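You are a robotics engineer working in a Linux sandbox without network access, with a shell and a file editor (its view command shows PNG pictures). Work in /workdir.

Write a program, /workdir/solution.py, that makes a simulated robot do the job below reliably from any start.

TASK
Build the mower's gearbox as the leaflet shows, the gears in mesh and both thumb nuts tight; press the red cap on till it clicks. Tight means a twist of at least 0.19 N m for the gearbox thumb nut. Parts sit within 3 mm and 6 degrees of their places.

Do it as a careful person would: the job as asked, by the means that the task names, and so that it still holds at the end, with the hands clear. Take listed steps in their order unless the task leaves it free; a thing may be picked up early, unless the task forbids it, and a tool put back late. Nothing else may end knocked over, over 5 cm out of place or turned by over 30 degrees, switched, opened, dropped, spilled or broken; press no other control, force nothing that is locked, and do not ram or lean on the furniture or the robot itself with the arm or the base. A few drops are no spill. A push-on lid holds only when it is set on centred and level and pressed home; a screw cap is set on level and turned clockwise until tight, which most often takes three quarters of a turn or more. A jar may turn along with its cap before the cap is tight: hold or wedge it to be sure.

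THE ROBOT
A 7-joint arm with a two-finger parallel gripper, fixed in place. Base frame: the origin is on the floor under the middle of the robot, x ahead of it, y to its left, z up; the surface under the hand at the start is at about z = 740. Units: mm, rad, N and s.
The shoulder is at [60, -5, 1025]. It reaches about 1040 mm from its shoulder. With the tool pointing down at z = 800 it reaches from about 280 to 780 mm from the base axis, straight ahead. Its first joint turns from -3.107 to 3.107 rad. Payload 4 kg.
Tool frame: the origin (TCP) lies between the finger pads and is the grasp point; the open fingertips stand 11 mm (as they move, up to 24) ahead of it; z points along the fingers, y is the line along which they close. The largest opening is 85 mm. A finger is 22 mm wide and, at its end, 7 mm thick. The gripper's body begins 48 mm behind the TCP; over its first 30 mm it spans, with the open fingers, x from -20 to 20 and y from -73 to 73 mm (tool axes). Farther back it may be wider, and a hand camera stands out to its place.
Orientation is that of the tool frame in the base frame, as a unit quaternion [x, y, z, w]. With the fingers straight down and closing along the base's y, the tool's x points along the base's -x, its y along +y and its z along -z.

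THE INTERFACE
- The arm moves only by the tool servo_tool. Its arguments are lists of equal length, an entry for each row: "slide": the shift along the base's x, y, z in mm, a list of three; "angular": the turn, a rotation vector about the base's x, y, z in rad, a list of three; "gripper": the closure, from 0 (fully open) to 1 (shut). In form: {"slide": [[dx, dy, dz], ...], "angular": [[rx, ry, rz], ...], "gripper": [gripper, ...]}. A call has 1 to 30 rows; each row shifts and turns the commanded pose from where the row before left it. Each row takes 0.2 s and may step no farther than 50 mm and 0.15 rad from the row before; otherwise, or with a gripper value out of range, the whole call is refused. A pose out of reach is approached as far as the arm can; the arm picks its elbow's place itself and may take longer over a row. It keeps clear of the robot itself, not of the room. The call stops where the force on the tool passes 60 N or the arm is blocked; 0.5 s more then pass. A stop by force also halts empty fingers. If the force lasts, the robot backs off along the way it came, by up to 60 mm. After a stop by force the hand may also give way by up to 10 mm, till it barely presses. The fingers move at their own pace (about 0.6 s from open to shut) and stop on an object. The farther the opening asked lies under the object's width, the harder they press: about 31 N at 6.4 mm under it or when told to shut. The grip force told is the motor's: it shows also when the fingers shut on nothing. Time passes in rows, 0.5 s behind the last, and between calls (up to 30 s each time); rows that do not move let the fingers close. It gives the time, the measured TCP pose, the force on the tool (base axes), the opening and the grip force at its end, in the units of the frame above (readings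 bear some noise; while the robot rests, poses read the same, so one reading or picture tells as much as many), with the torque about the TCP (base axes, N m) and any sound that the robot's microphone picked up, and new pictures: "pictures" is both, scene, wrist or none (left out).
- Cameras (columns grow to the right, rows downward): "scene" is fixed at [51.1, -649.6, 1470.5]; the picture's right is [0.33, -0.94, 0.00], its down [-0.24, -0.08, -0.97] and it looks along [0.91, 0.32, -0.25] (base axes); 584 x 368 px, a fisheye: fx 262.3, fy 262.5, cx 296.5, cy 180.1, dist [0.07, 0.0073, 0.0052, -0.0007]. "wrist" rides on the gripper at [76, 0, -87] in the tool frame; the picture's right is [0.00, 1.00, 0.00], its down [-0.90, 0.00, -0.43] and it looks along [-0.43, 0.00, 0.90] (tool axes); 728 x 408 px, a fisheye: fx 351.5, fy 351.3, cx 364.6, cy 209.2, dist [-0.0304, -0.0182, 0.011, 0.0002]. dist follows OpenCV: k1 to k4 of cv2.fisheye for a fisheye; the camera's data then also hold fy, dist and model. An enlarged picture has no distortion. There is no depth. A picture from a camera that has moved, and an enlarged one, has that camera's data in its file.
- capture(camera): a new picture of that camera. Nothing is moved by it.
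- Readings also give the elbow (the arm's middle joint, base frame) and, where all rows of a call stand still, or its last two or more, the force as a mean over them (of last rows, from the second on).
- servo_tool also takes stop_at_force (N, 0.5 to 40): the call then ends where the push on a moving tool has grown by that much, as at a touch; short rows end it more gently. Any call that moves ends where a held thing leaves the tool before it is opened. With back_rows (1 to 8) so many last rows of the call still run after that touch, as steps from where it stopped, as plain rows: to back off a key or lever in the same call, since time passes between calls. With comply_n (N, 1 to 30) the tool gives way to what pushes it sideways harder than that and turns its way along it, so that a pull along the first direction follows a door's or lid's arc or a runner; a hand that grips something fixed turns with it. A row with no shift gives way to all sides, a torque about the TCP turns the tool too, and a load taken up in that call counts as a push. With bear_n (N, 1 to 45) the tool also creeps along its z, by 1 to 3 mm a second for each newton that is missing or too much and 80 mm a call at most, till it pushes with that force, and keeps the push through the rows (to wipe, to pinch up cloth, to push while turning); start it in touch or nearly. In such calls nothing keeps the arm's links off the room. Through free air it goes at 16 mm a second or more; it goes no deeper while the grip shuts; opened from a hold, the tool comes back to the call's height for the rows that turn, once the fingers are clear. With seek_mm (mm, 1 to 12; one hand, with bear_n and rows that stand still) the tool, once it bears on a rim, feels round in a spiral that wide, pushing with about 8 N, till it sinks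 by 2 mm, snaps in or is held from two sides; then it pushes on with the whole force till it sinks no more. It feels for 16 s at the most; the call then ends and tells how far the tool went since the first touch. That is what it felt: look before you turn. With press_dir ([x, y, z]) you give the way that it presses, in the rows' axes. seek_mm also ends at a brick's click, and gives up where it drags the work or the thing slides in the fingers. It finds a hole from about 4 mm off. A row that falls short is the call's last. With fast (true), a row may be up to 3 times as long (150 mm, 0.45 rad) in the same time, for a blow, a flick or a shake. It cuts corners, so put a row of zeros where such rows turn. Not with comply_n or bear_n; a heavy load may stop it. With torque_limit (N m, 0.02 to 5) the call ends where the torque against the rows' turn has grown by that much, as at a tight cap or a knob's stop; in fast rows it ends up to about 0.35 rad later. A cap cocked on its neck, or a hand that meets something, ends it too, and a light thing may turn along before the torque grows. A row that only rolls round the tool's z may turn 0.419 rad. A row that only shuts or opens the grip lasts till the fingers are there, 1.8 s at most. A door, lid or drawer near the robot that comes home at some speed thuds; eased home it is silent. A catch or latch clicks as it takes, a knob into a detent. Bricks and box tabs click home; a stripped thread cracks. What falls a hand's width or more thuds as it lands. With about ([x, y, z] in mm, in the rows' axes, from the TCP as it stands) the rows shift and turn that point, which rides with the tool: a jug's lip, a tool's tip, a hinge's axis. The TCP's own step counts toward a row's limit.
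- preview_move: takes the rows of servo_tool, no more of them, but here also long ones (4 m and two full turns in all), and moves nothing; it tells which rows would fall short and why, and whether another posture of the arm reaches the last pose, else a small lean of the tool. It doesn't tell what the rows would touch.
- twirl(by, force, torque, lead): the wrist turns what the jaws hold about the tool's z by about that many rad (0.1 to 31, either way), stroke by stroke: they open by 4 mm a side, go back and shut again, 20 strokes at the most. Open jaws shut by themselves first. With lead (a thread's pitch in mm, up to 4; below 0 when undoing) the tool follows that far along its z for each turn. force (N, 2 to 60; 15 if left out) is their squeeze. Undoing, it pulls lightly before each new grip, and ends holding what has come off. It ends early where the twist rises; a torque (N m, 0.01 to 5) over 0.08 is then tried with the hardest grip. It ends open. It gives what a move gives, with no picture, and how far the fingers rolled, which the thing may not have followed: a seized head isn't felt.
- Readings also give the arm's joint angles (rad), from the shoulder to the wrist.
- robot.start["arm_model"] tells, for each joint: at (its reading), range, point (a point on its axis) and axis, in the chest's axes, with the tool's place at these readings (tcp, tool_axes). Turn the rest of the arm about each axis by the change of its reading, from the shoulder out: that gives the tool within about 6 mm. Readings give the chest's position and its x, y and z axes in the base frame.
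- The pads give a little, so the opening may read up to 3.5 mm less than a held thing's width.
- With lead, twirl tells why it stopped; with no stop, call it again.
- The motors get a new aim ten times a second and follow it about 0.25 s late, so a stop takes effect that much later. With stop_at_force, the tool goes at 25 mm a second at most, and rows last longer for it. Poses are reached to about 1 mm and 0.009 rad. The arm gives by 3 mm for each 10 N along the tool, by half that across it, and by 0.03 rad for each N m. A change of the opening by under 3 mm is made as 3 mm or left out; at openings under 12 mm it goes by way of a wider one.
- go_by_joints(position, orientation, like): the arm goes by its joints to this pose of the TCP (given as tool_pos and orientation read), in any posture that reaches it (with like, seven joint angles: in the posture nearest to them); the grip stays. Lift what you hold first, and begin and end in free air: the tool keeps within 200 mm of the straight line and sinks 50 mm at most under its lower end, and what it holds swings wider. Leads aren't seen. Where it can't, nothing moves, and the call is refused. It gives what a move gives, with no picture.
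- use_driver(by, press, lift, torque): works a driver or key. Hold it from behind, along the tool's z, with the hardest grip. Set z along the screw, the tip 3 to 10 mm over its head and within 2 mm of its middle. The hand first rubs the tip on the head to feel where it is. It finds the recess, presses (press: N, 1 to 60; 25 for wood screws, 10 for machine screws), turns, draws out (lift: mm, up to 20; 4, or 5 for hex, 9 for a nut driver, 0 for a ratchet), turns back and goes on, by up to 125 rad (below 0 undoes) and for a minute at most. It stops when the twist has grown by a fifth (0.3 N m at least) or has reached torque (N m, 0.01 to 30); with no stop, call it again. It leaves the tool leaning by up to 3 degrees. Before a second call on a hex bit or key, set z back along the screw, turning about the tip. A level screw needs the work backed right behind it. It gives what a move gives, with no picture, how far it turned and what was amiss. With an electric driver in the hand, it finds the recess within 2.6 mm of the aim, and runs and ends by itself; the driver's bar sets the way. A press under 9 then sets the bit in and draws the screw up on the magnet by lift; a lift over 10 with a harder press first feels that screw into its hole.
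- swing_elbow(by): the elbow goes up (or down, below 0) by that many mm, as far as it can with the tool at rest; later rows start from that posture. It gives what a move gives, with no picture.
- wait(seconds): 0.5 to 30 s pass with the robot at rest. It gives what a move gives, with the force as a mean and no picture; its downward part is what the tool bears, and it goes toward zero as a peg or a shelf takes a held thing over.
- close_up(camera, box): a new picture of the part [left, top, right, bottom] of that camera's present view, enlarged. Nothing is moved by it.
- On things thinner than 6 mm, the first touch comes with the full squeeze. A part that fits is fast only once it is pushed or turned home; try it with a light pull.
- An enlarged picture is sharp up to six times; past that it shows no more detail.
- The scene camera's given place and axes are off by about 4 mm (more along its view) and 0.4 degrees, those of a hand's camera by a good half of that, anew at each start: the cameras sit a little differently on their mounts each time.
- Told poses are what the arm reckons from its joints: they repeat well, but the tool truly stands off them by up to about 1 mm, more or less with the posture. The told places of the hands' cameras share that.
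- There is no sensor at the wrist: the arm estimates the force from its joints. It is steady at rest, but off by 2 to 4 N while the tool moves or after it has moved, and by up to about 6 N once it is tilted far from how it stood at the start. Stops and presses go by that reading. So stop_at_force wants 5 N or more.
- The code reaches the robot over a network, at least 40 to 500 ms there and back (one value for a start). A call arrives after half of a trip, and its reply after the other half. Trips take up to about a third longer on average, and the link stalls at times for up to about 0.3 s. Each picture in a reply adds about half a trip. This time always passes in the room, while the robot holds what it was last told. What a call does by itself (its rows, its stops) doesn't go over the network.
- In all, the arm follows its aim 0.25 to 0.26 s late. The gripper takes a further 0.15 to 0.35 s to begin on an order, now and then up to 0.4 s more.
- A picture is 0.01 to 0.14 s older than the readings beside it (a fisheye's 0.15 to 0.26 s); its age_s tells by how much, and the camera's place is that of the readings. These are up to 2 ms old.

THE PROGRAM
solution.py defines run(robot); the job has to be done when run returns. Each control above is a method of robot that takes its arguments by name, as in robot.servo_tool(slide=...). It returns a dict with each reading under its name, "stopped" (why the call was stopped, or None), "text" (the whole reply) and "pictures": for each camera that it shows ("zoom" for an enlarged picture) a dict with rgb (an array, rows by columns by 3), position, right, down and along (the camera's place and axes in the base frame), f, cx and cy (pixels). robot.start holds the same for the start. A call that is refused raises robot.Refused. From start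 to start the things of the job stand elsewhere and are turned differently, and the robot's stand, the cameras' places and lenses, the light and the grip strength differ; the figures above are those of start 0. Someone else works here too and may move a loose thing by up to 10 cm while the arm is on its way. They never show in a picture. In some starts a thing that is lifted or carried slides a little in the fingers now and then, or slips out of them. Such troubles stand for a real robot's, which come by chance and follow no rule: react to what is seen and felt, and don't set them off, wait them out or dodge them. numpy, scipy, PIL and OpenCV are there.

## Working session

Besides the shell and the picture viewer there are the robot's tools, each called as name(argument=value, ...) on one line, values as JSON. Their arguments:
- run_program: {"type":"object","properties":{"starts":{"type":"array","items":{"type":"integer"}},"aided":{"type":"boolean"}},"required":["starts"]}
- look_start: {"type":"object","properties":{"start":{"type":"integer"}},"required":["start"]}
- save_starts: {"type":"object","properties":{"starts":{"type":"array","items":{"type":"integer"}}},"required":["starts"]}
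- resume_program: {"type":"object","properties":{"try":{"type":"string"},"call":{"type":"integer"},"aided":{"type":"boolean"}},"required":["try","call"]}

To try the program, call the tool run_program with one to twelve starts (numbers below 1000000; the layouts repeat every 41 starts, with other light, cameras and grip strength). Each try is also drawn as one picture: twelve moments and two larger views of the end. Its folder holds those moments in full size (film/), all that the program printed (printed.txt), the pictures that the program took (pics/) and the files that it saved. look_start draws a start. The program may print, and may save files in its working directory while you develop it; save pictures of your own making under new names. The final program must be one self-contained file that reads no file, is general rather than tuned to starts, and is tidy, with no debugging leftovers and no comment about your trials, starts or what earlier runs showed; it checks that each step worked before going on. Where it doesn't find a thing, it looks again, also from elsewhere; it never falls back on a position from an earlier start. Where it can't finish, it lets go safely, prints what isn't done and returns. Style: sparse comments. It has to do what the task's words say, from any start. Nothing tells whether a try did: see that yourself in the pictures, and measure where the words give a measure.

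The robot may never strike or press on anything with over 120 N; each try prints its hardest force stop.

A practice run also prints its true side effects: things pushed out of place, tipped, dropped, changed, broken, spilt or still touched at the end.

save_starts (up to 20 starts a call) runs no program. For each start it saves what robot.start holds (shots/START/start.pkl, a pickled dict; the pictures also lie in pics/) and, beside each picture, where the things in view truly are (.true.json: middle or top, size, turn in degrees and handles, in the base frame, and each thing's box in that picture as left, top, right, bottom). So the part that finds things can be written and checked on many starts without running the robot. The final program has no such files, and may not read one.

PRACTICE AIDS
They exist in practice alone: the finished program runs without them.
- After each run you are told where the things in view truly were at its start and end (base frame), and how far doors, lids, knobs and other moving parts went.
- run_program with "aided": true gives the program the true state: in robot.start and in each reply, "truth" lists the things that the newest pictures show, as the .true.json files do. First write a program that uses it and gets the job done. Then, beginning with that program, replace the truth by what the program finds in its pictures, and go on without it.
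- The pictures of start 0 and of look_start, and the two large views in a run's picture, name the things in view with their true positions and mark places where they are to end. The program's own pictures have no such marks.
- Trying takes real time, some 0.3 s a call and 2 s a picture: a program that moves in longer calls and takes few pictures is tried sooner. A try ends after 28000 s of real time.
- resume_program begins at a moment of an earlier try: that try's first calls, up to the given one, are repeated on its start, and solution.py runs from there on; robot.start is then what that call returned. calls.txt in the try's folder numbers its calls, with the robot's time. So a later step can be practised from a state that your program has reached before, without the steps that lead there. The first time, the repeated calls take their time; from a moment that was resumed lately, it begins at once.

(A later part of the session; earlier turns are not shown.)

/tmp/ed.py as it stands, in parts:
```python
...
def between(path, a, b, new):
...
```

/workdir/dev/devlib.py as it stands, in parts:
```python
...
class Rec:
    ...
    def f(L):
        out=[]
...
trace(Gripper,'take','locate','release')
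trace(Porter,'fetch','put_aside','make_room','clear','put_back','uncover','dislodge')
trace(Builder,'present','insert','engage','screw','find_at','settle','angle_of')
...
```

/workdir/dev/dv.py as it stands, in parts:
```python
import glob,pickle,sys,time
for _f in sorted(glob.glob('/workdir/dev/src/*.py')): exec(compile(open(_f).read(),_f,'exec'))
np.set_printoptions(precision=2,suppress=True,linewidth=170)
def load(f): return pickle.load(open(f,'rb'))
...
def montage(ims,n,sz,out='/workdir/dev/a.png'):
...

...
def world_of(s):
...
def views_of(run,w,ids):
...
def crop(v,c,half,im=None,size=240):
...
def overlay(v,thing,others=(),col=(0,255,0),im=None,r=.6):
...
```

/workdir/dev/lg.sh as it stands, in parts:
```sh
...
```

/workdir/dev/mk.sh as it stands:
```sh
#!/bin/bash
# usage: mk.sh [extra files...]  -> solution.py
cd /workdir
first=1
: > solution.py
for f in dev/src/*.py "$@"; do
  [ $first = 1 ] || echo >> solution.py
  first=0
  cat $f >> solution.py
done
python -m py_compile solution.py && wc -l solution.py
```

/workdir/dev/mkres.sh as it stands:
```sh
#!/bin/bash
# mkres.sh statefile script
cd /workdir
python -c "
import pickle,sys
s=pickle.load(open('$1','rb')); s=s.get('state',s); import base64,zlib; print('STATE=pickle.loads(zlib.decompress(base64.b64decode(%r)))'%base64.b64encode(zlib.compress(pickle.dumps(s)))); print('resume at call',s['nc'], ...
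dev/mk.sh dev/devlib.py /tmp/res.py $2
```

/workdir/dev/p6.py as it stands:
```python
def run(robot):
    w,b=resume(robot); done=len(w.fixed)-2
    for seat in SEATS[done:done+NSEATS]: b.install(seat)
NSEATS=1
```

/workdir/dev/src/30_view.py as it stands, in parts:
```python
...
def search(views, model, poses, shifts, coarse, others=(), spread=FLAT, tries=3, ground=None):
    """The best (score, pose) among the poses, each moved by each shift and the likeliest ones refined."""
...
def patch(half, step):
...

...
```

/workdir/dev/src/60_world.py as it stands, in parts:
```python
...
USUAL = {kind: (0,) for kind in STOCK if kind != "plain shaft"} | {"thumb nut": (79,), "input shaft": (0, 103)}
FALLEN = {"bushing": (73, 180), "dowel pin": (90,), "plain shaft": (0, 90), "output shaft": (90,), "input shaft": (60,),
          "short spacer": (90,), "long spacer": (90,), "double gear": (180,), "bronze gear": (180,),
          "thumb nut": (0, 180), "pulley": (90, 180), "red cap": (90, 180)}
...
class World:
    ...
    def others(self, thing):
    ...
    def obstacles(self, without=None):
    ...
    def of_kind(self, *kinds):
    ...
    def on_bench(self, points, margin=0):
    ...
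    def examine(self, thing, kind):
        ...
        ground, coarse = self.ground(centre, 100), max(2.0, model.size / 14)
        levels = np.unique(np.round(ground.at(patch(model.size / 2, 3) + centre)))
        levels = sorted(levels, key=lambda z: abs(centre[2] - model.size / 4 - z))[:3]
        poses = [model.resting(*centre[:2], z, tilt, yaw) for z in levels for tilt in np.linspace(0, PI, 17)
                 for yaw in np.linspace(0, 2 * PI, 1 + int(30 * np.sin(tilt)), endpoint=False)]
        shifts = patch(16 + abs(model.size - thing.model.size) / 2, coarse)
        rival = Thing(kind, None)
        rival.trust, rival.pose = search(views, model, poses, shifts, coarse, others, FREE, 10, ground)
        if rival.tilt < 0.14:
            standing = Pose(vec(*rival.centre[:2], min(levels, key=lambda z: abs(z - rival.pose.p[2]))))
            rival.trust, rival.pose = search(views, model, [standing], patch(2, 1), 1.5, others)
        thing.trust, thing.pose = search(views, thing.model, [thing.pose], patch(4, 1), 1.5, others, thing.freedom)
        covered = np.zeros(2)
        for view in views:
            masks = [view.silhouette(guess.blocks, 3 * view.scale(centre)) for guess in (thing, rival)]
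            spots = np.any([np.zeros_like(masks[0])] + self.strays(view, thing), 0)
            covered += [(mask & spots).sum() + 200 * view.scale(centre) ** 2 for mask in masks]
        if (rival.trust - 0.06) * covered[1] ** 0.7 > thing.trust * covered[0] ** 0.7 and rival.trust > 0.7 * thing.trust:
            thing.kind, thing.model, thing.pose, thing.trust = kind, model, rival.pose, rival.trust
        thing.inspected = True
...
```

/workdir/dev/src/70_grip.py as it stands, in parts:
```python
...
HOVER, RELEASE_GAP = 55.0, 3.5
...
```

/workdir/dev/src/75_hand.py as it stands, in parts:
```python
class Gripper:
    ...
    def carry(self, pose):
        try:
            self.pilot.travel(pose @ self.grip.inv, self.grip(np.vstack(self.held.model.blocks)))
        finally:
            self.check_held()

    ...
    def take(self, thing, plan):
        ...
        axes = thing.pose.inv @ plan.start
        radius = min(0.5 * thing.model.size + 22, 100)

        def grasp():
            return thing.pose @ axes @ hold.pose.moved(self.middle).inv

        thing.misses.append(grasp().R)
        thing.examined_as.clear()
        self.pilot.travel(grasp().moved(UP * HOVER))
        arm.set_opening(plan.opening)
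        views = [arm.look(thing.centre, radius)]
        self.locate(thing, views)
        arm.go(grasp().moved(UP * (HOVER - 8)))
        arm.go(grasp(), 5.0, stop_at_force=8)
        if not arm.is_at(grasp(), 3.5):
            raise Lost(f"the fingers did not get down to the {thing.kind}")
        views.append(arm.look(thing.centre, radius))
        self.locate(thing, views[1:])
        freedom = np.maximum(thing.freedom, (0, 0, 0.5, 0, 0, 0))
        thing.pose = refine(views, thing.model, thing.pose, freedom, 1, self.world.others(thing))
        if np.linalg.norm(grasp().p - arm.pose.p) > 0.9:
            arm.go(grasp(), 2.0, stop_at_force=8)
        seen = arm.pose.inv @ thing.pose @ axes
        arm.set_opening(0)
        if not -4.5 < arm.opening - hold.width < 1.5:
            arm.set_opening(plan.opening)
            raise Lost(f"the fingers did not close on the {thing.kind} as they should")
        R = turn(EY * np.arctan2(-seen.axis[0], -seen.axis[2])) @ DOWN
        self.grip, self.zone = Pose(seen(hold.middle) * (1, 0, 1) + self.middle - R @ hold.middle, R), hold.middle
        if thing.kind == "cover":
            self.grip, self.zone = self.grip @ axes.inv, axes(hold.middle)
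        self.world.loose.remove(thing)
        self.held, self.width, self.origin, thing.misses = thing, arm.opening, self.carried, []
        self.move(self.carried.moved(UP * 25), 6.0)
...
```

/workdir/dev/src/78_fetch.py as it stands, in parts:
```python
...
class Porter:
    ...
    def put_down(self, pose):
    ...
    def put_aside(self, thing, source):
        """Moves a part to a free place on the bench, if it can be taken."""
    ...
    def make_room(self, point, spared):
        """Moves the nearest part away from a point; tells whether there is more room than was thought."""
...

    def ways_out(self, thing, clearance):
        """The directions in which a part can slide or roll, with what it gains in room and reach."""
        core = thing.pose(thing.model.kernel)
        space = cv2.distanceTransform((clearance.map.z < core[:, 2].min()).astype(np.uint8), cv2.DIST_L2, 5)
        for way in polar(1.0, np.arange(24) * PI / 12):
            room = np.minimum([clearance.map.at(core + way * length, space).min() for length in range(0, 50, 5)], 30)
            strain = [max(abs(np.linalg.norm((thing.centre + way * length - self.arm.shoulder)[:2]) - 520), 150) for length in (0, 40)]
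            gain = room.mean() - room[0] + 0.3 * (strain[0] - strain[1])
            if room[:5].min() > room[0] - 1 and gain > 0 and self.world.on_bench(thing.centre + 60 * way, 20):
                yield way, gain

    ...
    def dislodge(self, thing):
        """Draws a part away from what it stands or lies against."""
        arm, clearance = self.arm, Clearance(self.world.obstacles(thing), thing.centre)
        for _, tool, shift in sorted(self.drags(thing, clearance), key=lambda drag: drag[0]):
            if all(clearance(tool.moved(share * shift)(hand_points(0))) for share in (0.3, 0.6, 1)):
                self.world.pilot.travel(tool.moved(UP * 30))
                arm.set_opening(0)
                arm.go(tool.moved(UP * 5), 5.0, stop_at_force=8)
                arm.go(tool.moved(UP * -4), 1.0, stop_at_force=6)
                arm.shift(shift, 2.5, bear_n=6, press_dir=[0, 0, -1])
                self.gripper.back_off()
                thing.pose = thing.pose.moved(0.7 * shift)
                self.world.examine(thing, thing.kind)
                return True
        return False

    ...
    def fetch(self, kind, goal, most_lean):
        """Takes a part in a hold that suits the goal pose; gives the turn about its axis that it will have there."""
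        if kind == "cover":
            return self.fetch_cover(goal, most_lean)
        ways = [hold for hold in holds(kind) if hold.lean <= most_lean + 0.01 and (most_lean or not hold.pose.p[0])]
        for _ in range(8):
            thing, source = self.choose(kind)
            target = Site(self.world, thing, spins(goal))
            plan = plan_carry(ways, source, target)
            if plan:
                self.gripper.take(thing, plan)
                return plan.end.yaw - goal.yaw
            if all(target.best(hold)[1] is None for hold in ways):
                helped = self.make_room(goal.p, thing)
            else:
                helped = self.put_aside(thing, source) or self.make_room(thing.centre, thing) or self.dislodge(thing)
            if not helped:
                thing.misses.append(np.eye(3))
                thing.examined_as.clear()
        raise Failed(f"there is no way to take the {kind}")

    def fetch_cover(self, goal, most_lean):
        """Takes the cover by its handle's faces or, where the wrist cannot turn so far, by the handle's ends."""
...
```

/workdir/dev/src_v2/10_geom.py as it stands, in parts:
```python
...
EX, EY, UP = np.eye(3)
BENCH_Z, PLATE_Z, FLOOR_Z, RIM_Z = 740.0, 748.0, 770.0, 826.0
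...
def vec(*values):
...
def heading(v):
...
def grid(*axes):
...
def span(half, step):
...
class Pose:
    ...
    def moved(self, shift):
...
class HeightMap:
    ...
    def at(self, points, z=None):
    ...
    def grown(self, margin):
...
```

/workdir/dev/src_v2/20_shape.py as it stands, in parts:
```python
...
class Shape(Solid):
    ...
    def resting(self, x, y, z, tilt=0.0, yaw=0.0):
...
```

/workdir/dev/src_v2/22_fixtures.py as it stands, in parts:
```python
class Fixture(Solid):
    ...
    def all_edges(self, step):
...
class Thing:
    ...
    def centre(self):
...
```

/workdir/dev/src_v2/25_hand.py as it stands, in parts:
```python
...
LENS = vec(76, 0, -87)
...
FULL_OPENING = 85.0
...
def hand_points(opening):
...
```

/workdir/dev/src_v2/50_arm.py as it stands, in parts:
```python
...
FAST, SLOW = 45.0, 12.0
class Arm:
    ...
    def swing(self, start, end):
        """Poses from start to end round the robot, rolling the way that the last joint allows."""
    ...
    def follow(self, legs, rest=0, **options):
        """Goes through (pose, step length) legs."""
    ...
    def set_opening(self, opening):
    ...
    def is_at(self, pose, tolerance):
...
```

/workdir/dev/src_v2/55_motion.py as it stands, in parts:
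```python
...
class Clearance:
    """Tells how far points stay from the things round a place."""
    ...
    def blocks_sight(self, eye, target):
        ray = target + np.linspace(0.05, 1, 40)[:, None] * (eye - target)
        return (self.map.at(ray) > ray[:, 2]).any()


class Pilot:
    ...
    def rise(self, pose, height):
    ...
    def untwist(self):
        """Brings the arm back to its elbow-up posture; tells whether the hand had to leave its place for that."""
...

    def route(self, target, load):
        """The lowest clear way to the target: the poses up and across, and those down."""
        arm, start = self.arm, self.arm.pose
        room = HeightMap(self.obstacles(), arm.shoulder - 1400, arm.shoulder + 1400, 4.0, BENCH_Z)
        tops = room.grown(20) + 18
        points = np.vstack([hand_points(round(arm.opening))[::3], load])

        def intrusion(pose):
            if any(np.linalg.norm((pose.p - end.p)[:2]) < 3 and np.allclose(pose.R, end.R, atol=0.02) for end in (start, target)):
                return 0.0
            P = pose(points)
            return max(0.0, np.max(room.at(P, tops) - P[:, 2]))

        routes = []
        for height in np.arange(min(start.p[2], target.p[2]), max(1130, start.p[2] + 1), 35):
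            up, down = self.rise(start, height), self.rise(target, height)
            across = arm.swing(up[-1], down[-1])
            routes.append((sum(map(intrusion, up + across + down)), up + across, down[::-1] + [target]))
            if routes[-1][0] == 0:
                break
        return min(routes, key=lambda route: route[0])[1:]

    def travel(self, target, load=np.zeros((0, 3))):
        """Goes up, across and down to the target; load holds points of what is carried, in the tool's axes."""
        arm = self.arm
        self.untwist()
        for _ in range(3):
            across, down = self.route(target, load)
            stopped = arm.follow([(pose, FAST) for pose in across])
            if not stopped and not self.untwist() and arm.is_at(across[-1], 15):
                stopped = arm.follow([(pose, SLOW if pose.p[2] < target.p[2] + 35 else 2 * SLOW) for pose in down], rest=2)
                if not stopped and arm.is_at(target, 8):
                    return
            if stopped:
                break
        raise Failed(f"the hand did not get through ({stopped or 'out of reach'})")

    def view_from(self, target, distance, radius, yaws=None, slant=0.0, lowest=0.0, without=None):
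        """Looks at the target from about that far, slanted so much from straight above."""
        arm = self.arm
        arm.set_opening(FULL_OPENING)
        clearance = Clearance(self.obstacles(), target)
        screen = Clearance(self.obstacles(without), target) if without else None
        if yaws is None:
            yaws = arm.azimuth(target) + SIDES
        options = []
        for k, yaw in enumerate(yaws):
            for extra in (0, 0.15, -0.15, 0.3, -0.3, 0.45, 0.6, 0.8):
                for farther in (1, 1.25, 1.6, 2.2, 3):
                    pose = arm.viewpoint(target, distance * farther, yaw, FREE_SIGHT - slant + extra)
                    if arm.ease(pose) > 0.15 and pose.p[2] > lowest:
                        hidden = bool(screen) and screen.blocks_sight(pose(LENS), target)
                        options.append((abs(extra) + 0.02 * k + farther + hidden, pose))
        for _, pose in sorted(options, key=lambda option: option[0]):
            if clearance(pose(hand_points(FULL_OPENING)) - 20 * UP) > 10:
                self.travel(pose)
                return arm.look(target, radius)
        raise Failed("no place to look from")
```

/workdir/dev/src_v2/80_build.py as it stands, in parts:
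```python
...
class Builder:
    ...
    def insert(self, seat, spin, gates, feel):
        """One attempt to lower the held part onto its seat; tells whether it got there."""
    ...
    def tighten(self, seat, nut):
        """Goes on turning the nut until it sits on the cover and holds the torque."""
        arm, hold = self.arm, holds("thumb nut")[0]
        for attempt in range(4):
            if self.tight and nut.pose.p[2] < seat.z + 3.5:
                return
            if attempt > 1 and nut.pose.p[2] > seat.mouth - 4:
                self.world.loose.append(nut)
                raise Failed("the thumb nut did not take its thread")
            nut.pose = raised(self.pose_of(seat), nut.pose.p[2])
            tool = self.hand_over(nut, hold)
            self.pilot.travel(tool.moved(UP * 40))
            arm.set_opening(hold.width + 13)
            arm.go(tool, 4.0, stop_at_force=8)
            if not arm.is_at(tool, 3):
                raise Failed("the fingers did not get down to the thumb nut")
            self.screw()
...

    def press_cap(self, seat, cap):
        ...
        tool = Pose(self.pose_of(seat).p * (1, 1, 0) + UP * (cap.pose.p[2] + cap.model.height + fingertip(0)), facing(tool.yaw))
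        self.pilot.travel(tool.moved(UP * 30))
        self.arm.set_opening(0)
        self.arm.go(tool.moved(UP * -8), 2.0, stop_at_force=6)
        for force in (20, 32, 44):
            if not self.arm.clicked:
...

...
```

```bash
cd /workdir; dev/lg.sh 024_start6 all | grep -n -m1 -B16 -A14 "passed its limit" | cut -c1-210; cat > dev/t6.py <<'E'
from dv import *
import glob
ims=[]
F=sorted(glob.glob('/workdir/runs/024_start6/v*.pkl')); ids=[int(f[-7:-4]) for f in F]
for i in (ids[2],ids[3],ids[-8],ids[-1]):
    d=load('/workdir/runs/024_start6/v%03d.pkl'%i); w=world_of(d['state']); th=w.of_kind('dowel pin')[-1]
    for v in views_of('/workdir/runs/024_start6',w,[i]):
        ims.append(crop(v,th.centre,70,overlay(v,th,w.others(th)),320))
montage(ims,4,320)
E
python dev/t6.py
```

```text
253-> inspect <dowel pin [ 42.3 -81.8 750.5] tilt 56 trust 0.39>
254- #356 t918 18 rows [ 24.1 24.9 -28.7] [ 5. -2.5 -120.8] g0.00 -> [ 22.7 -80.5 871.6] F [0.5, 0.0, 1.1] w 85.1 0.0 
255- #357 t919 swing_elbow {'by': 150} -> [ 22.7 -80.4 871.4] F [0.3, -0.3, 0.9] w 85.1 0.1 out of reach, approached as far as the arm can: row 1
256- #358 t921 7 rows [ -0.2 0.3 -34.3] [-0.1 -0. 0. ] g0.00 -> [ 22.7 -80.7 836.8] F [1.1, 2.2, 0.2] w 85.1 0.1 
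257- #359 look v073 [ 42. -82. 751.]
258-< inspect [v073] <dowel pin [ 43.7 -82. 750.5] tilt 56 trust 0.38> true [ 40.4 -84.1 744. ] tilt 90 z [738.0, 749.0] yaw 73 3s
259-> put_aside <dowel pin [ 43.7 -82. 750.5] tilt 56 trust 0.38> Site
260-< put_aside False <dowel pin [ 43.7 -82. 750.5] tilt 56 trust 0.38> true [ 40.4 -84.1 744. ] tilt 90 z [738.0, 749.0] yaw 73 6s
261-> make_room [438.11 -13.32 750.54] <dowel pin [ 43.7 -82. 750.5] tilt 56 trust 0.38>
262-< make_room False <dowel pin [ 43.7 -82. 750.5] tilt 56 trust 0.38> true [ 40.4 -84.1 744. ] tilt 90 z [738.0, 749.0] yaw 73 0s
263-> dislodge <dowel pin [ 43.7 -82. 750.5] tilt 56 trust 0.38>
264- #360 t930 swing_elbow {'by': 150} -> [ 22.7 -80.6 836.9] F [1.1, 2.2, 0.2] w 85.1 0.1 out of reach, approached as far as the arm can: row 1
265- #361 t937 30 rows [-6.7 -5.7 45.6] [-22. -16.2 205.2] g0.00 -> [ 28.4 -87.1 882.5] F [0.4, 1.8, -0.1] w 85.1 0.1 
266- #362 t939 5 rows [-0.2 -1.1 1.4] [-6.1 0.8 36.5] g0.00 -> [ 29. -86.9 883.7] F [2.3, 2.0, 0.2] w 85.1 0.0 
267- #363 t940 swing_elbow {'by': 150} -> [ 29. -86.9 883.8] F [1.0, 3.8, 0.9] w 85.1 0.0 out of reach, approached as far as the arm can: row 1
268- #364 t943 8 rows [ -0.6 -0.5 -69.8] [-0. -0.3 0. ] g0.00 -> [ 21.3 -82.3 829.6] F [-2.6, 11.5, 33.7] w 85.7 0.1 
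269: #365 t944 2 rows [ -5.2 -8.2 -15.6] [-1.6 3. -1. ] g0.00 -> [ 19.3 -81.1 830.3] F [-2.2, 2.9, 7.4] w 86.0 0.9 | stops so far: 1, the hardest at 69 N | stopped in row 2: the force on the tool passed its lim
270-! dislodge Failed('the hand did not get through (stopped in row 2: the force on the tool passed its limit at 69 N (the readings are from after the stop); the commanded pose is now the measured one)')
271-! fetch Failed('the hand did not get through (stopped in row 2: the force on the tool passed its limit at 69 N (the readings are from after the stop); the commanded pose is now the measured one)')
272-PRINT Trouble: the hand did not get through (stopped in row 2: the force on the tool passed its limit at 69 N (the readings are from after the stop); the commanded pose is now the measured one).
273- #366 t947 9 rows [ 0. 0. 70.] [0. 0. 0.] g0.00 -> [ 20.3 -80.7 899.6] F [1.8, 3.4, -1.1] w 85.1 0.2 | stops so far: 1, the hardest at 69 N
274-> fetch dowel pin <P [195. 60.9 815. ]> 0.75
275-> gather dowel pin 1
276-< gather [<dowel pin [ 43.7 -82. 750.5] tilt 56 trust 0.38>] 0s
277-> inspect <dowel pin [ 43.7 -82. 750.5] tilt 56 trust 0.38>
278- #367 t948 swing_elbow {'by': 150} -> [ 20.1 -80.6 898.7] F [1.7, 3.4, -0.4] w 85.1 0.1 out of reach, approached as far as the arm can: row 1 | stops so far: 1, the hardest at 69 N
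279- #368 t955 30 rows [-0.7 -3.2 7.1] [ 29.9 15.3 -213.1] g0.00 -> [ 23.4 -81.2 905.9] F [0.4, 0.3, 0.4] w 85.1 0.1 | stops so far: 1, the hardest at 69 N
280- #369 t957 4 rows [ 0.6 -0.5 1.2] [ 2.1 4.9 -29.3] g0.00 -> [ 24.5 -80.3 907.6] F [2.1, 1.2, -1.3] w 85.1 0.1 | stops so far: 1, the hardest at 69 N
281- #370 t958 swing_elbow {'by': 150} -> [ 24.6 -80.3 907.4] F [2.1, 1.2, -1.3] w 85.1 0.0 out of reach, approached as far as the arm can: row 1 | stops so far: 1, the hardest at 69 N
282- #371 t960 8 rows [ -0.4 0.8 -70.3] [-0. -0.3 -0.2] g0.00 -> [ 23.1 -81. 837.1] F [0.8, 1.8, 0.5] w 85.1 0.0 | stops so far: 1, the hardest at 69 N
283- #372 look v074 [ 44. -82. 751.]
```

View /workdir/dev/a.png

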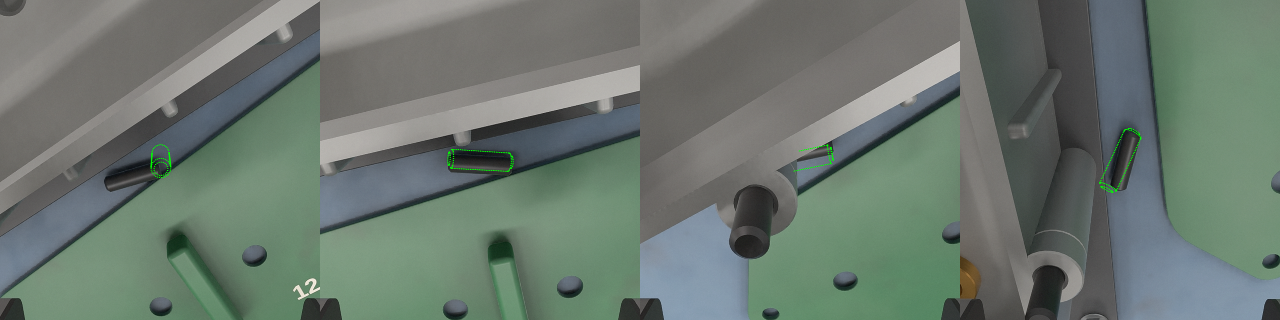

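```bash
cd /workdir; cat > /tmp/e.py <<'E'
import sys; sys.path.insert(0,'/workdir/dev'); from ed import *
S='/workdir/dev/src/'
sub(S+'55_motion.py','''        ray = target + np.linspace(0.05, 1, 40)[:, None] * (eye - target)
        return (self.map.at(ray) > ray[:, 2]).any()
''','''        """1 if the target is hidden from the eye, 0.5 if the line of sight grazes something, else 0."""
        ray = target + np.linspace(0.04, 1, 50)[:, None] * (eye - target)
        grazes = (self.map.at(ray, self.levels[-1]) > 10 * ray[:, 2]) & (ray[:, 2] > target[2] + 25)
        return max((self.map.at(ray) > ray[:, 2]).any(), 0.5 * grazes.any())
''')
sub(S+'55_motion.py','''        arm.set_opening(FULL_OPENING)
        clearance = Clearance(self.obstacles(), target)''','''        clearance = Clearance(self.obstacles(), target)''')
sub(S+'55_motion.py','''                self.travel(pose)
                return arm.look''','''                self.travel(pose)
                arm.set_opening(FULL_OPENING)
                return arm.look''')
sub(S+'55_motion.py','hidden = bool(screen) and screen.blocks_sight(pose(LENS), target)','hidden = 1.5 * screen.blocks_sight(pose(LENS), target) if screen else 0')
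sub(S+'75_hand.py','''        self.pilot.travel(grasp().moved(UP * HOVER))
        arm.set_opening(plan.opening)
''','''        arm.set_opening(plan.opening)
        self.pilot.travel(grasp().moved(UP * HOVER))
''')
sub(S+'80_build.py','''            self.pilot.travel(tool.moved(UP * 40))
            arm.set_opening(hold.width + 13)
''','''            arm.set_opening(hold.width + 13)
            self.pilot.travel(tool.moved(UP * 40))
''')
sub(S+'80_build.py','''        self.pilot.travel(tool.moved(UP * 30))
        self.arm.set_opening(0)
''','''        self.arm.set_opening(0)
        self.pilot.travel(tool.moved(UP * 30))
''')
sub(S+'78_fetch.py','''                self.world.pilot.travel(tool.moved(UP * 30))
                arm.set_opening(0)
''','''                arm.set_opening(0)
                self.world.pilot.travel(tool.moved(UP * 30))
''')
sub(S+'60_world.py','''        if rival.tilt < 0.14:
            standing = Pose(vec(*rival.centre[:2], min(levels, key=lambda z: abs(z - rival.pose.p[2]))))
            rival.trust, rival.pose = search(views, model, [standing], patch(2, 1), 1.5, others)
''','''        tilt = min(np.radians(USUAL.get(kind, ()) + FALLEN[kind]), key=lambda tilt: abs(tilt - rival.tilt))
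        rests = [model.resting(*rival.centre[:2], z, tilt, heading(rival.pose.axis)) for z in levels]
        trust, pose = search(views, model, rests, patch(5, 1), 1.5, others)
        if trust > rival.trust - 0.04 or rival.tilt < 0.14:
            rival.trust, rival.pose = trust, pose
''')
sub(S+'78_fetch.py','''    def ways_out(self, thing, clearance):''','''    def shift_cover(self, point):
        """Puts the cover farther from a point that it lies close to."""
        for cover in self.world.loose:
            if cover.kind != "cover":
                continue
            outline = cover.pose(np.vstack([cover.model.all_edges(4)[0], grid(np.arange(-20, 230, 6), span(48, 6), (5,))]))
            shifts = np.array(sorted(patch(150, 10), key=np.linalg.norm))
            gaps = np.linalg.norm((outline + shifts[:, None] - point)[..., :2], axis=2).min(1)
            room = HeightMap(self.world.obstacles(cover), cover.centre - 400, cover.centre + 400, 2.0, BENCH_Z)
            free = (room.at(outline + shifts[:, None], room.grown(8)) <= BENCH_Z).all(1)
            good = free & (gaps > 55) & self.world.on_bench(cover.centre + shifts, 50)
            if gaps[0] < 35 and good.any():
                goal = cover.pose.moved(shifts[good][0])
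                self.fetch_cover(goal, 0.5)
                self.put_down(goal)
                return True
        return False

    def ways_out(self, thing, clearance):''')
sub(S+'78_fetch.py','''helped = self.put_aside(thing, source) or self.make_room(thing.centre, thing) or self.dislodge(thing)''',
'''helped = (self.put_aside(thing, source) or self.make_room(thing.centre, thing)
                          or self.shift_cover(thing.centre) or self.dislodge(thing))''')
sub('/workdir/dev/devlib.py',"'uncover','dislodge')","'uncover','dislodge','shift_cover')")
E
python /tmp/e.py; cat > dev/ev.sh <<'E'
#!/bin/bash
/workdir/dev/lg.sh $1 all | grep -E "^(< dislodge|< shift_cover|> take|! take|< put_aside|PRINT|< examine|< make_room T|< settle|< hunt|=====)|bear_n|limit at" | cut -c1-${2:-170} | head -${3:-30}
E
chmod +x dev/ev.sh; dev/mkres.sh runs/022_start6/state_03.pkl dev/p6.py
```

```text
2437 solution.pyresume at call 205
```

resume_program(try="022_start6", call=205, aided=true)

```text
start 6: the program crashed; ended at 960 s after 176 calls; force stops 7, the hardest at 60 N; side effects: none; picture: runs/025_start6/film.png
truly, at the start (base frame, mm): bronze bushing middle [331.0, 138.0, 751.0], turned 170.0 degrees; plain shaft middle [508.0, -293.0, 788.0], turned -92.0 degrees; dowel pin middle [459.0, -98.0, 762.0], turned -31.0 degrees; bronze bushing middle [383.0, 181.0, 751.0], turned 16.0 degrees; plain shaft middle [507.0, -336.0, 788.0], turned -92.0 degrees; dowel pin middle [398.0, -294.0, 754.0], turned -128.0 degrees; double gear middle [484.0, 200.0, 752.0], turned 91.0 degrees; long spacer middle [273.0, 143.0, 751.0], turned -2.0 degrees; long spacer middle [628.0, 324.0, 751.0], turned 150.0 degrees; double gear middle [345.0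, 341.0, 752.0], turned 21.0 degrees; short spacer middle [319.0, 240.0, 744.0], turned 29.0 degrees; input shaft middle [390.0, -424.0, 794.0], turned -104.0 degrees; output shaft middle [568.0, -334.0, 780.0], turned 158.0 degrees; bronze gear middle [321.0, -323.0, 749.0], turned -90.0 degrees; gearbox cover middle [363.0, -96.0, 752.0], turned -89.0 degrees; belt pulley middle [642.0, -377.0, 749.0], turned -103.0 degrees
truly, at the end (base frame, mm): bronze bushing middle [520.0, -150.0, 767.0], turned 126.0 degrees; dowel pin middle [438.0, -96.0, 749.0], turned -120.0 degrees; bronze bushing middle [520.0, 30.0, 767.0], turned -104.0 degrees; dowel pin middle [459.0, -10.0, 829.0], turned 142.0 degrees; double gear middle [484.0, 200.0, 752.0], turned 91.0 degrees; long spacer middle [273.0, 143.0, 751.0], turned -2.0 degrees; long spacer middle [628.0, 324.0, 751.0], turned 150.0 degrees; double gear middle [345.0, 341.0, 752.0], turned 21.0 degrees; short spacer middle [319.0, 240.0, 744.0], turned 29.0 degrees; input shaft middle [390.0, -424.0, 794.0], turned -104.0 degrees; output shaft middle [568.0, -334.0, 780.0], turned 158.0 degrees; bronze gear middle [321.0, -323.0, 749.0], turned -90.0 degrees; gearbox cover middle [334.0, -45.0, 752.0], turned -89.0 degrees; belt pulley middle [642.0, -377.0, 749.0], turned -103.0 degrees; gearbox thumb nut middle [648.0, 257.0, 752.0], turned -152.0 degrees; gearbox thumb nut middle [503.0, 117.0, 752.0], turned -21.0 degrees
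Trouble: the hand did not get through (stopped in row 2: the force on the tool passed its limit at 60 N (the readings are from after the stop); the commanded pose is now the measured one).
Trouble: the hand did not get through (stopped in row 3: the force on the tool passed its limit at 60 N (the readings are from after the stop); the commanded pose is now the measured one).
Trouble: the hand did not get through (stopped in row 2: the force on the tool passed its limit at 60 N (the readings are from after the stop); the commanded pose is now the measured one).
Trouble: the hand did not get through (stopped in row 3: the force on the tool passed its limit at 60 N (the readings are from after the stop); the commanded pose is now the measured one).
Trouble: the hand did not get through (stopped in row 3: the force on the tool passed its limit at 60 N (the readings are from after the stop); the commanded pose is now the measured one).
Trouble: the hand did not get through (stopped in row 3: the force on the tool passed its limit at 60 N (the readings are from after the stop); the commanded pose is now the measured one).
Trouble: the hand did not get through (stopped in row 2: the force on the tool passed its limit at 60 N (the readings are from after the stop); the commanded pose is now the measured one).
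Traceback (most recent call last):
  File "solution.py", line 2436, in run
    for seat in SEATS[done:done+NSEATS]: b.install(seat)
                                         ~~~~~~~~~^^^^^^
  File "solution.py", line 2420, in install
    k=SEATS.index(seat); note('=====',k,seat.kind,'t',self.arm.reading['time']); _install(self,seat); save_state(self.world,'%02d'%(k+1))
                                                                                 ~~~~~~~~^^^^^^^^^^^
  File "solution.py", line 2295, in install
    raise Failed(f"the {seat.kind} could not be fitted")
<run_path>.Failed: the dowel pin could not be fitted
```

```bash
cd /workdir; dev/ev.sh 025_start6;  dev/mkres.sh runs/022_start7/v100.pkl dev/p6.py
```

```text
===== 3 dowel pin t 481.9
< put_aside False <dowel pin [128. -61. 762.] tilt 0 trust 0.55> true [128.4 -61.1 762. ] tilt 0 z [748.0, 776.0] yaw 59 14s
> take <cover [ 125.5 -156.3 752. ] tilt 0 trust 0.76> <plan 0.71 lean 5 x 0 holdcost 0.21 open 28>
< shift_cover True 32s
< put_aside False <dowel pin [127.5 -61. 762. ] tilt 0 trust 0.59> true [128.4 -61.1 762. ] tilt 0 z [748.0, 776.0] yaw 59 13s
< shift_cover False 0s
 #247 t607 13 rows [-30. 0. 0.] [0. 0. 0.] g1.00 {'bear_n': 6, 'press_dir': [0, 0, -1]} -> [ 137.2 -108.6 783.1] F [-0.4, 2.0, 2.0] w 0.0 27.8 
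< examine None <dowel pin [126.6 -82.4 748.4] tilt 67 trust 0.73> true [126.4 -82.1 749. ] tilt 113 z [738.0, 759.0] yaw -30 13s
< dislodge True <dowel pin [126.6 -82.4 748.4] tilt 67 trust 0.73> true [126.4 -82.1 749. ] tilt 113 z [738.0, 759.0] yaw -30 28s
> take <dowel pin [126.4 -82.4 748.4] tilt 67 trust 0.69> <plan 2.07 lean 110 x 7 holdcost 1.14 open 24>
 #264 t649 18 rows [-36.7 -28.3 59.4] [ -3.5 -1.2 105.7] g0.72 -> [ 96.9 -62.9 838.1] F [0.9, -0.7, -0.9] w 36.7 0.4 | stops so far: 1, the hardest at 60 N | stopped in r
! take Failed('the hand did not get through (stopped in row 2: the force on the tool passed its limit at 60 N (the readings are from after the stop); the commanded pose i
! put_aside Failed('the hand did not get through (stopped in row 2: the force on the tool passed its limit at 60 N (the readings are from after the stop); the commanded p
! fetch Failed('the hand did not get through (stopped in row 2: the force on the tool passed its limit at 60 N (the readings are from after the stop); the commanded pose 
PRINT Trouble: the hand did not get through (stopped in row 2: the force on the tool passed its limit at 60 N (the readings are from after the stop); the commanded pose i
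< examine None <dowel pin [126.6 -82.4 748.4] tilt 67 trust 0.67> true [126.4 -82.1 749. ] tilt 113 z [738.0, 759.0] yaw -30 14s
> take <dowel pin [126.5 -82.4 748.3] tilt 67 trust 0.68> <plan 3.06 lean 110 x 7 holdcost 1.14 open 24>
 #284 t700 18 rows [-36.9 -27. 58.9] [ -3.5 -1.5 105.4] g0.72 -> [ 95.4 -62.1 845. ] F [1.2, 2.9, -0.2] w 36.0 0.0 | stops so far: 2, the hardest at 60 N | stopped in row
! take Failed('the hand did not get through (stopped in row 3: the force on the tool passed its limit at 60 N (the readings are from after the stop); the commanded pose i
! put_aside Failed('the hand did not get through (stopped in row 3: the force on the tool passed its limit at 60 N (the readings are from after the stop); the commanded p
! fetch Failed('the hand did not get through (stopped in row 3: the force on the tool passed its limit at 60 N (the readings are from after the stop); the commanded pose 
PRINT Trouble: the hand did not get through (stopped in row 3: the force on the tool passed its limit at 60 N (the readings are from after the stop); the commanded pose i
< examine None <dowel pin [126.3 -82.3 748.3] tilt 67 trust 0.67> true [126.4 -82.1 749. ] tilt 113 z [738.0, 759.0] yaw -30 16s
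> take <dowel pin [126.4 -82.5 748.3] tilt 67 trust 0.65> <plan 4.06 lean 110 x 7 holdcost 1.14 open 24>
 #302 t750 17 rows [-36. -15.1 54.5] [-14.3 -5.4 105. ] g0.72 -> [109.9 -61.8 842.5] F [2.3, 0.2, -0.5] w 27.2 0.0 | stops so far: 3, the hardest at 60 N | stopped in row
! take Failed('the hand did not get through (stopped in row 2: the force on the tool passed its limit at 60 N (the readings are from after the stop); the commanded pose i
! put_aside Failed('the hand did not get through (stopped in row 2: the force on the tool passed its limit at 60 N (the readings are from after the stop); the commanded p
! fetch Failed('the hand did not get through (stopped in row 2: the force on the tool passed its limit at 60 N (the readings are from after the stop); the commanded pose 
PRINT Trouble: the hand did not get through (stopped in row 2: the force on the tool passed its limit at 60 N (the readings are from after the stop); the commanded pose i
< examine None <dowel pin [126.4 -82.4 748.1] tilt 67 trust 0.66> true [126.4 -82.1 749. ] tilt 113 z [738.0, 759.0] yaw -30 13s
2437 solution.pyresume at call 428
```

```bash
cd /workdir; cat > /tmp/e.py <<'E'
import sys; sys.path.insert(0,'/workdir/dev'); from ed import *
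S='/workdir/dev/src/'
between(S+'55_motion.py','    def route(self, target, load):','            if stopped:\n                break','''    def route(self, target, opening, load):
        """The lowest clear way to the target: the poses up and across, and those down."""
        arm, start = self.arm, self.arm.pose
        room = HeightMap(self.obstacles(), arm.shoulder - 1400, arm.shoulder + 1400, 4.0, BENCH_Z)
        tops = room.grown(20) + 18
        openings = np.linspace(arm.opening, opening, int(abs(opening - arm.opening) / 30) + 2)
        points = np.vstack([hand_points(round(width))[::3] for width in openings] + [load])

        def plumb(pose):
            return any(np.linalg.norm((pose.p - end.p)[:2]) < 3 and np.allclose(pose.R, end.R, atol=0.02) for end in (start, target))

        def intrusion(pose):
            P = pose(points)
            return max(0.0, np.max(room.at(P, tops) - P[:, 2]))

        routes = []
        for height in np.arange(min(start.p[2], target.p[2]), max(1130, start.p[2] + 1), 35):
            up, down = self.rise(start, height), self.rise(target, height)
            across = arm.swing(up[-1], down[-1])
            checked = [pose for pose in up + across + down if not plumb(pose)] + down[-1:] * int(np.ptp(openings) > 2)
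            routes.append((sum(map(intrusion, checked)), up + across, down[::-1] + [target]))
            if routes[-1][0] == 0:
                break
        return min(routes, key=lambda route: route[0])[1:]

    def travel(self, target, opening=None, load=np.zeros((0, 3))):
        """Goes up, across and down to the target, and sets the opening before it goes down.
        load holds points of what is carried, in the tool's axes."""
        arm = self.arm
        self.untwist()
        for _ in range(3):
            across, down = self.route(target, arm.opening if opening is None else opening, load)
            stopped = arm.follow([(pose, FAST) for pose in across])
            if not stopped and not self.untwist() and arm.is_at(across[-1], 15):
                if opening is not None:
                    arm.set_opening(opening)
                stopped = arm.follow([(pose, SLOW if pose.p[2] < target.p[2] + 35 else 2 * SLOW) for pose in down], rest=2)
                if not stopped and arm.is_at(target, 8):
                    return
''')
sub(S+'55_motion.py','''                self.travel(pose)
                arm.set_opening(FULL_OPENING)
''','''                self.travel(pose, FULL_OPENING)
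''')
sub(S+'75_hand.py','''        arm.set_opening(plan.opening)
        self.pilot.travel(grasp().moved(UP * HOVER))
''','''        self.pilot.travel(grasp().moved(UP * HOVER), plan.opening)
''')
sub(S+'75_hand.py','self.grip.inv, self.grip(np.vstack','self.grip.inv, load=self.grip(np.vstack')
sub(S+'80_build.py','''            arm.set_opening(hold.width + 13)
            self.pilot.travel(tool.moved(UP * 40))
''','''            self.pilot.travel(tool.moved(UP * 40), hold.width + 13)
''')
sub(S+'80_build.py','''        self.arm.set_opening(0)
        self.pilot.travel(tool.moved(UP * 30))
''','''        self.pilot.travel(tool.moved(UP * 30), 0)
''')
sub(S+'78_fetch.py','''                arm.set_opening(0)
                self.world.pilot.travel(tool.moved(UP * 30))
''','''                self.world.pilot.travel(tool.moved(UP * 30), 0)
''')
E
python /tmp/e.py; dev/mkres.sh runs/022_start6/state_03.pkl dev/p6.py
```

```text
2438 solution.pyresume at call 205
```

resume_program(try="022_start6", call=205, aided=true)

```text
start 6: the program ran to its end; ended at 771 s after 115 calls; force stops 0; side effects: none; picture: runs/026_start6/film.png
truly, at the start (base frame, mm): bronze bushing middle [331.0, 138.0, 751.0], turned 170.0 degrees; plain shaft middle [508.0, -293.0, 788.0], turned -92.0 degrees; dowel pin middle [459.0, -98.0, 762.0], turned -31.0 degrees; bronze bushing middle [383.0, 181.0, 751.0], turned 16.0 degrees; plain shaft middle [507.0, -336.0, 788.0], turned -92.0 degrees; dowel pin middle [398.0, -294.0, 754.0], turned -128.0 degrees; double gear middle [484.0, 200.0, 752.0], turned 91.0 degrees; long spacer middle [273.0, 143.0, 751.0], turned -2.0 degrees; long spacer middle [628.0, 324.0, 751.0], turned 150.0 degrees; double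 gear middle [345.0, 341.0, 752.0], turned 21.0 degrees; short spacer middle [319.0, 240.0, 744.0], turned 29.0 degrees; input shaft middle [390.0, -424.0, 794.0], turned -104.0 degrees; output shaft middle [568.0, -334.0, 780.0], turned 158.0 degrees; bronze gear middle [321.0, -323.0, 749.0], turned -90.0 degrees; gearbox cover middle [363.0, -96.0, 752.0], turned -89.0 degrees; belt pulley middle [642.0, -377.0, 749.0], turned -103.0 degrees
truly, at the end (base frame, mm): bronze bushing middle [520.0, -150.0, 767.0], turned 126.0 degrees; plain shaft middle [508.0, -293.0, 788.0], turned -92.0 degrees; dowel pin middle [581.0, -165.0, 829.0], turned 63.0 degrees; bronze bushing middle [520.0, 30.0, 767.0], turned -104.0 degrees; plain shaft middle [507.0, -336.0, 788.0], turned -92.0 degrees; dowel pin middle [459.0, -10.0, 829.0], turned 142.0 degrees; short spacer middle [605.0, -129.0, 744.0], turned 73.0 degrees; double gear middle [484.0, 200.0, 752.0], turned 91.0 degrees; long spacer middle [273.0, 143.0, 751.0], turned -2.0 degrees; long spacer middle [628.0, 324.0, 751.0], turned 150.0 degrees; double gear middle [345.0, 341.0, 752.0], turned 21.0 degrees; short spacer middle [319.0, 240.0, 744.0], turned 29.0 degrees; input shaft middle [390.0, -424.0, 794.0], turned -104.0 degrees; output shaft middle [568.0, -334.0, 780.0], turned 158.0 degrees; bronze gear middle [321.0, -323.0, 749.0], turned -90.0 degrees; gearbox cover middle [334.0, -45.0, 752.0], turned -89.0 degrees
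```

```bash
cd /workdir; dev/ev.sh 026_start6;  dev/mkres.sh runs/022_start7/v100.pkl dev/p6.py
```

```text
===== 3 dowel pin t 482.0
< put_aside False <dowel pin [128.1 -61.1 762. ] tilt 0 trust 0.55> true [128.4 -61.1 762. ] tilt 0 z [748.0, 776.0] yaw 59 13s
> take <cover [ 125.6 -156.7 752. ] tilt 0 trust 0.75> <plan 0.71 lean 5 x 0 holdcost 0.21 open 28>
< shift_cover True 29s
< put_aside False <dowel pin [127.8 -61.2 762. ] tilt 0 trust 0.55> true [128.4 -61.1 762. ] tilt 0 z [748.0, 776.0] yaw 59 13s
< shift_cover False 0s
 #247 t606 13 rows [-30. 0. 0.] [0. 0. 0.] g1.00 {'bear_n': 6, 'press_dir': [0, 0, -1]} -> [ 138.7 -109. 784.3] F [1.0, 0.4, 0.9] w 0.0 28.2 
< examine None <dowel pin [127.4 -80. 748.8] tilt 117 trust 0.73> true [127.4 -80.1 749. ] tilt 117 z [738.0, 760.0] yaw -40 12s
< dislodge True <dowel pin [127.4 -80. 748.8] tilt 117 trust 0.73> true [127.4 -80.1 749. ] tilt 117 z [738.0, 760.0] yaw -40 25s
> take <dowel pin [127.2 -80.3 748.8] tilt 116 trust 0.58> <plan 1.88 lean -110 x -7 holdcost 1.14 open 24>
< put_aside True <dowel pin [ 520. -220. 744.] tilt 90 trust 0.58> true [ 519.4 -221.1 774. ] tilt 88 z [768.0, 780.0] yaw 196 28s
< examine None <dowel pin [ 519.2 -221. 744. ] tilt 90 trust 0.63> true [ 519.4 -221.1 744. ] tilt 90 z [738.0, 749.0] yaw 190 10s
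> take <dowel pin [ 519.2 -220.7 744. ] tilt 90 trust 0.63> <plan 3.39 lean 28 x -9 holdcost 1.43 open 24>
< settle True 1s
2438 solution.pyresume at call 428
```

resume_program(try="022_start7", call=428, aided=true)

```text
start 7: the program ran to its end; ended at 1431 s after 226 calls; force stops 0; side effects: none; picture: runs/027_start7/film.png
truly, at the start (base frame, mm): bronze bushing middle [579.0, 591.0, 751.0], turned -38.0 degrees; plain shaft middle [691.0, 99.0, 788.0], turned -43.0 degrees; dowel pin middle [652.0, -41.0, 754.0], turned -11.0 degrees; bronze bushing middle [250.0, 397.0, 751.0], turned -140.0 degrees; dowel pin middle [312.0, 117.0, 754.0], turned -147.0 degrees; short spacer middle [340.0, 483.0, 744.0], turned 99.0 degrees; double gear middle [148.0, 592.0, 752.0], turned -148.0 degrees; long spacer middle [37.0, 404.0, 751.0], turned -69.0 degrees; long spacer middle [542.0, 471.0, 751.0], turned 143.0 degrees; double gear middle [103.0, 451.0, 752.0], turned -45.0 degrees; short spacer middle [176.0, 344.0, 744.0], turned 95.0 degrees; input shaft middle [663.0, 197.0, 802.0], turned -177.0 degrees; output shaft middle [643.0, 333.0, 780.0], turned -57.0 degrees; bronze gear middle [551.0, -12.0, 749.0], turned -168.0 degrees; gearbox cover middle [363.0, 211.0, 752.0], turned -41.0 degrees; belt pulley middle [810.0, 140.0, 749.0], turned -42.0 degrees
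truly, at the end (base frame, mm): bronze bushing middle [580.0, 227.0, 767.0], turned -42.0 degrees; plain shaft middle [691.0, 99.0, 788.0], turned -43.0 degrees; plain shaft middle [722.0, 69.0, 788.0], turned -43.0 degrees; dowel pin middle [634.0, 259.0, 829.0], turned 52.0 degrees; short spacer middle [340.0, 483.0, 744.0], turned 99.0 degrees; double gear middle [148.0, 592.0, 752.0], turned -148.0 degrees; long spacer middle [37.0, 404.0, 751.0], turned -69.0 degrees; long spacer middle [542.0, 471.0, 751.0], turned 143.0 degrees; double gear middle [103.0, 451.0, 752.0], turned -45.0 degrees; short spacer middle [176.0, 344.0, 744.0], turned 95.0 degrees; input shaft middle [663.0, 197.0, 802.0], turned -177.0 degrees; output shaft middle [643.0, 333.0, 780.0], turned -57.0 degrees; bronze gear middle [551.0, -12.0, 749.0], turned -168.0 degrees; gearbox cover middle [314.0, 191.0, 752.0], turned -41.0 degrees; belt pulley middle [810.0, 140.0, 749.0], turned -42.0 degrees; gearbox thumb nut middle [286.0, 427.0, 752.0], turned 151.0 degrees
Trouble: there is no way to take the dowel pin.
```

```bash
cd /workdir; dev/ev.sh 027_start7; sed 's/NSEATS=1/NSEATS=3/' dev/p6.py > dev/p7.py; dev/mkres.sh runs/022_start8/state_15.pkl dev/p7.py
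```

```text
===== 3 dowel pin t 975.4
< examine None <dowel pin [127.5 -81.9 743.6] tilt 90 trust 0.58> true [127.7 -82.4 744. ] tilt 90 z [739.0, 749.0] yaw -84 15s
< put_aside False <dowel pin [127.5 -82.3 743.7] tilt 90 trust 0.53> true [127.7 -82.4 744. ] tilt 90 z [739.0, 749.0] yaw -84 3s
> take <cover [ 38.3 -163.7 752. ] tilt 0 trust 0.75> <plan 0.70 lean 5 x 0 holdcost 0.31 open 28>
< shift_cover True 20s
< put_aside False <dowel pin [127.7 -82.3 743.7] tilt 90 trust 0.64> true [127.7 -82.4 744. ] tilt 90 z [739.0, 749.0] yaw -84 3s
< shift_cover False 0s
 #477 t1079 15 rows [-33.8 9.1 0. ] [0. 0. 0.] g1.00 {'bear_n': 6, 'press_dir': [0, 0, -1]} -> [ 97.2 -103.6 769.5] F [2.1, -0.7, 4.7] w 0.0 33.9 
< examine None <dowel pin [112.4 -87.5 744. ] tilt 90 trust 0.62> true [112.1 -88.1 744. ] tilt 90 z [738.0, 749.0] yaw 93 11s
< dislodge True <dowel pin [112.4 -87.5 744. ] tilt 90 trust 0.62> true [112.1 -88.1 744. ] tilt 90 z [738.0, 749.0] yaw 93 21s
< put_aside False <dowel pin [112.4 -87.3 744. ] tilt 90 trust 0.56> true [112.1 -88.1 744. ] tilt 90 z [738.0, 749.0] yaw 93 3s
< shift_cover False 0s
 #496 t1122 15 rows [-33.8 9.1 0. ] [0. 0. 0.] g1.00 {'bear_n': 6, 'press_dir': [0, 0, -1]} -> [ 84.2 -103.5 771.5] F [3.7, -1.1, 4.8] w 0.0 33.6 
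< examine None <dowel pin [ 91.5 -96.2 743.8] tilt 90 trust 0.55> true [ 90.9 -96.5 744. ] tilt 90 z [739.0, 749.0] yaw 93 11s
< dislodge True <dowel pin [ 91.5 -96.2 743.8] tilt 90 trust 0.55> true [ 90.9 -96.5 744. ] tilt 90 z [739.0, 749.0] yaw 93 20s
< put_aside False <dowel pin [ 91.2 -96. 743.8] tilt 90 trust 0.55> true [ 90.9 -96.5 744. ] tilt 90 z [739.0, 749.0] yaw 93 3s
< shift_cover False 0s
 #519 t1168 15 rows [-30.3 17.5 0. ] [0. 0. 0.] g1.00 {'bear_n': 6, 'press_dir': [0, 0, -1]} -> [ 60.1 -102.8 771.4] F [4.2, -1.1, 6.6] w 0.0 33.9 
< examine None <dowel pin [ 67.6 -99.9 743.8] tilt 90 trust 0.57> true [ 67.6 -100.1 744. ] tilt 90 z [739.0, 749.0] yaw 93 9s
< dislodge True <dowel pin [ 67.6 -99.9 743.8] tilt 90 trust 0.57> true [ 67.6 -100.1 744. ] tilt 90 z [739.0, 749.0] yaw 93 17s
< put_aside False <dowel pin [ 68.1 -99.8 743.8] tilt 90 trust 0.52> true [ 67.6 -100.1 744. ] tilt 90 z [739.0, 749.0] yaw 93 3s
< shift_cover False 0s
 #539 t1211 15 rows [-30.3 17.5 0. ] [0. 0. 0.] g1.00 {'bear_n': 6, 'press_dir': [0, 0, -1]} -> [ 36.3 -107.4 771.6] F [4.0, -1.8, 6.0] w 0.0 33.6 
< examine None <dowel pin [ 47.2 -103.1 743.9] tilt 90 trust 0.51> true [ 47.1 -103.6 744. ] tilt 90 z [739.0, 749.0] yaw 93 9s
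< dislodge True <dowel pin [ 47.2 -103.1 743.9] tilt 90 trust 0.51> true [ 47.1 -103.6 744. ] tilt 90 z [739.0, 749.0] yaw 93 18s
< put_aside False <dowel pin [ 47.2 -103.1 743.9] tilt 90 trust 0.55> true [ 47.1 -103.6 744. ] tilt 90 z [739.0, 749.0] yaw 93 3s
< shift_cover False 0s
 #562 t1254 15 rows [-30.3 17.5 0. ] [0. 0. 0.] g1.00 {'bear_n': 6, 'press_dir': [0, 0, -1]} -> [ 15.4 -109.3 763.9] F [4.4, -1.8, 5.5] w 0.0 35.7 
< examine None <dowel pin [ 23.5 -109.4 743.9] tilt 90 trust 0.00> true [ -13. -148.2 744. ] tilt 90 z [739.0, 749.0] yaw 98 7s
< dislodge True <dowel pin [ 23.5 -109.4 743.9] tilt 90 trust 0.00> true [ -13. -148.2 744. ] tilt 90 z [739.0, 749.0] yaw 98 15s
2438 solution.pyresume at call 531
```

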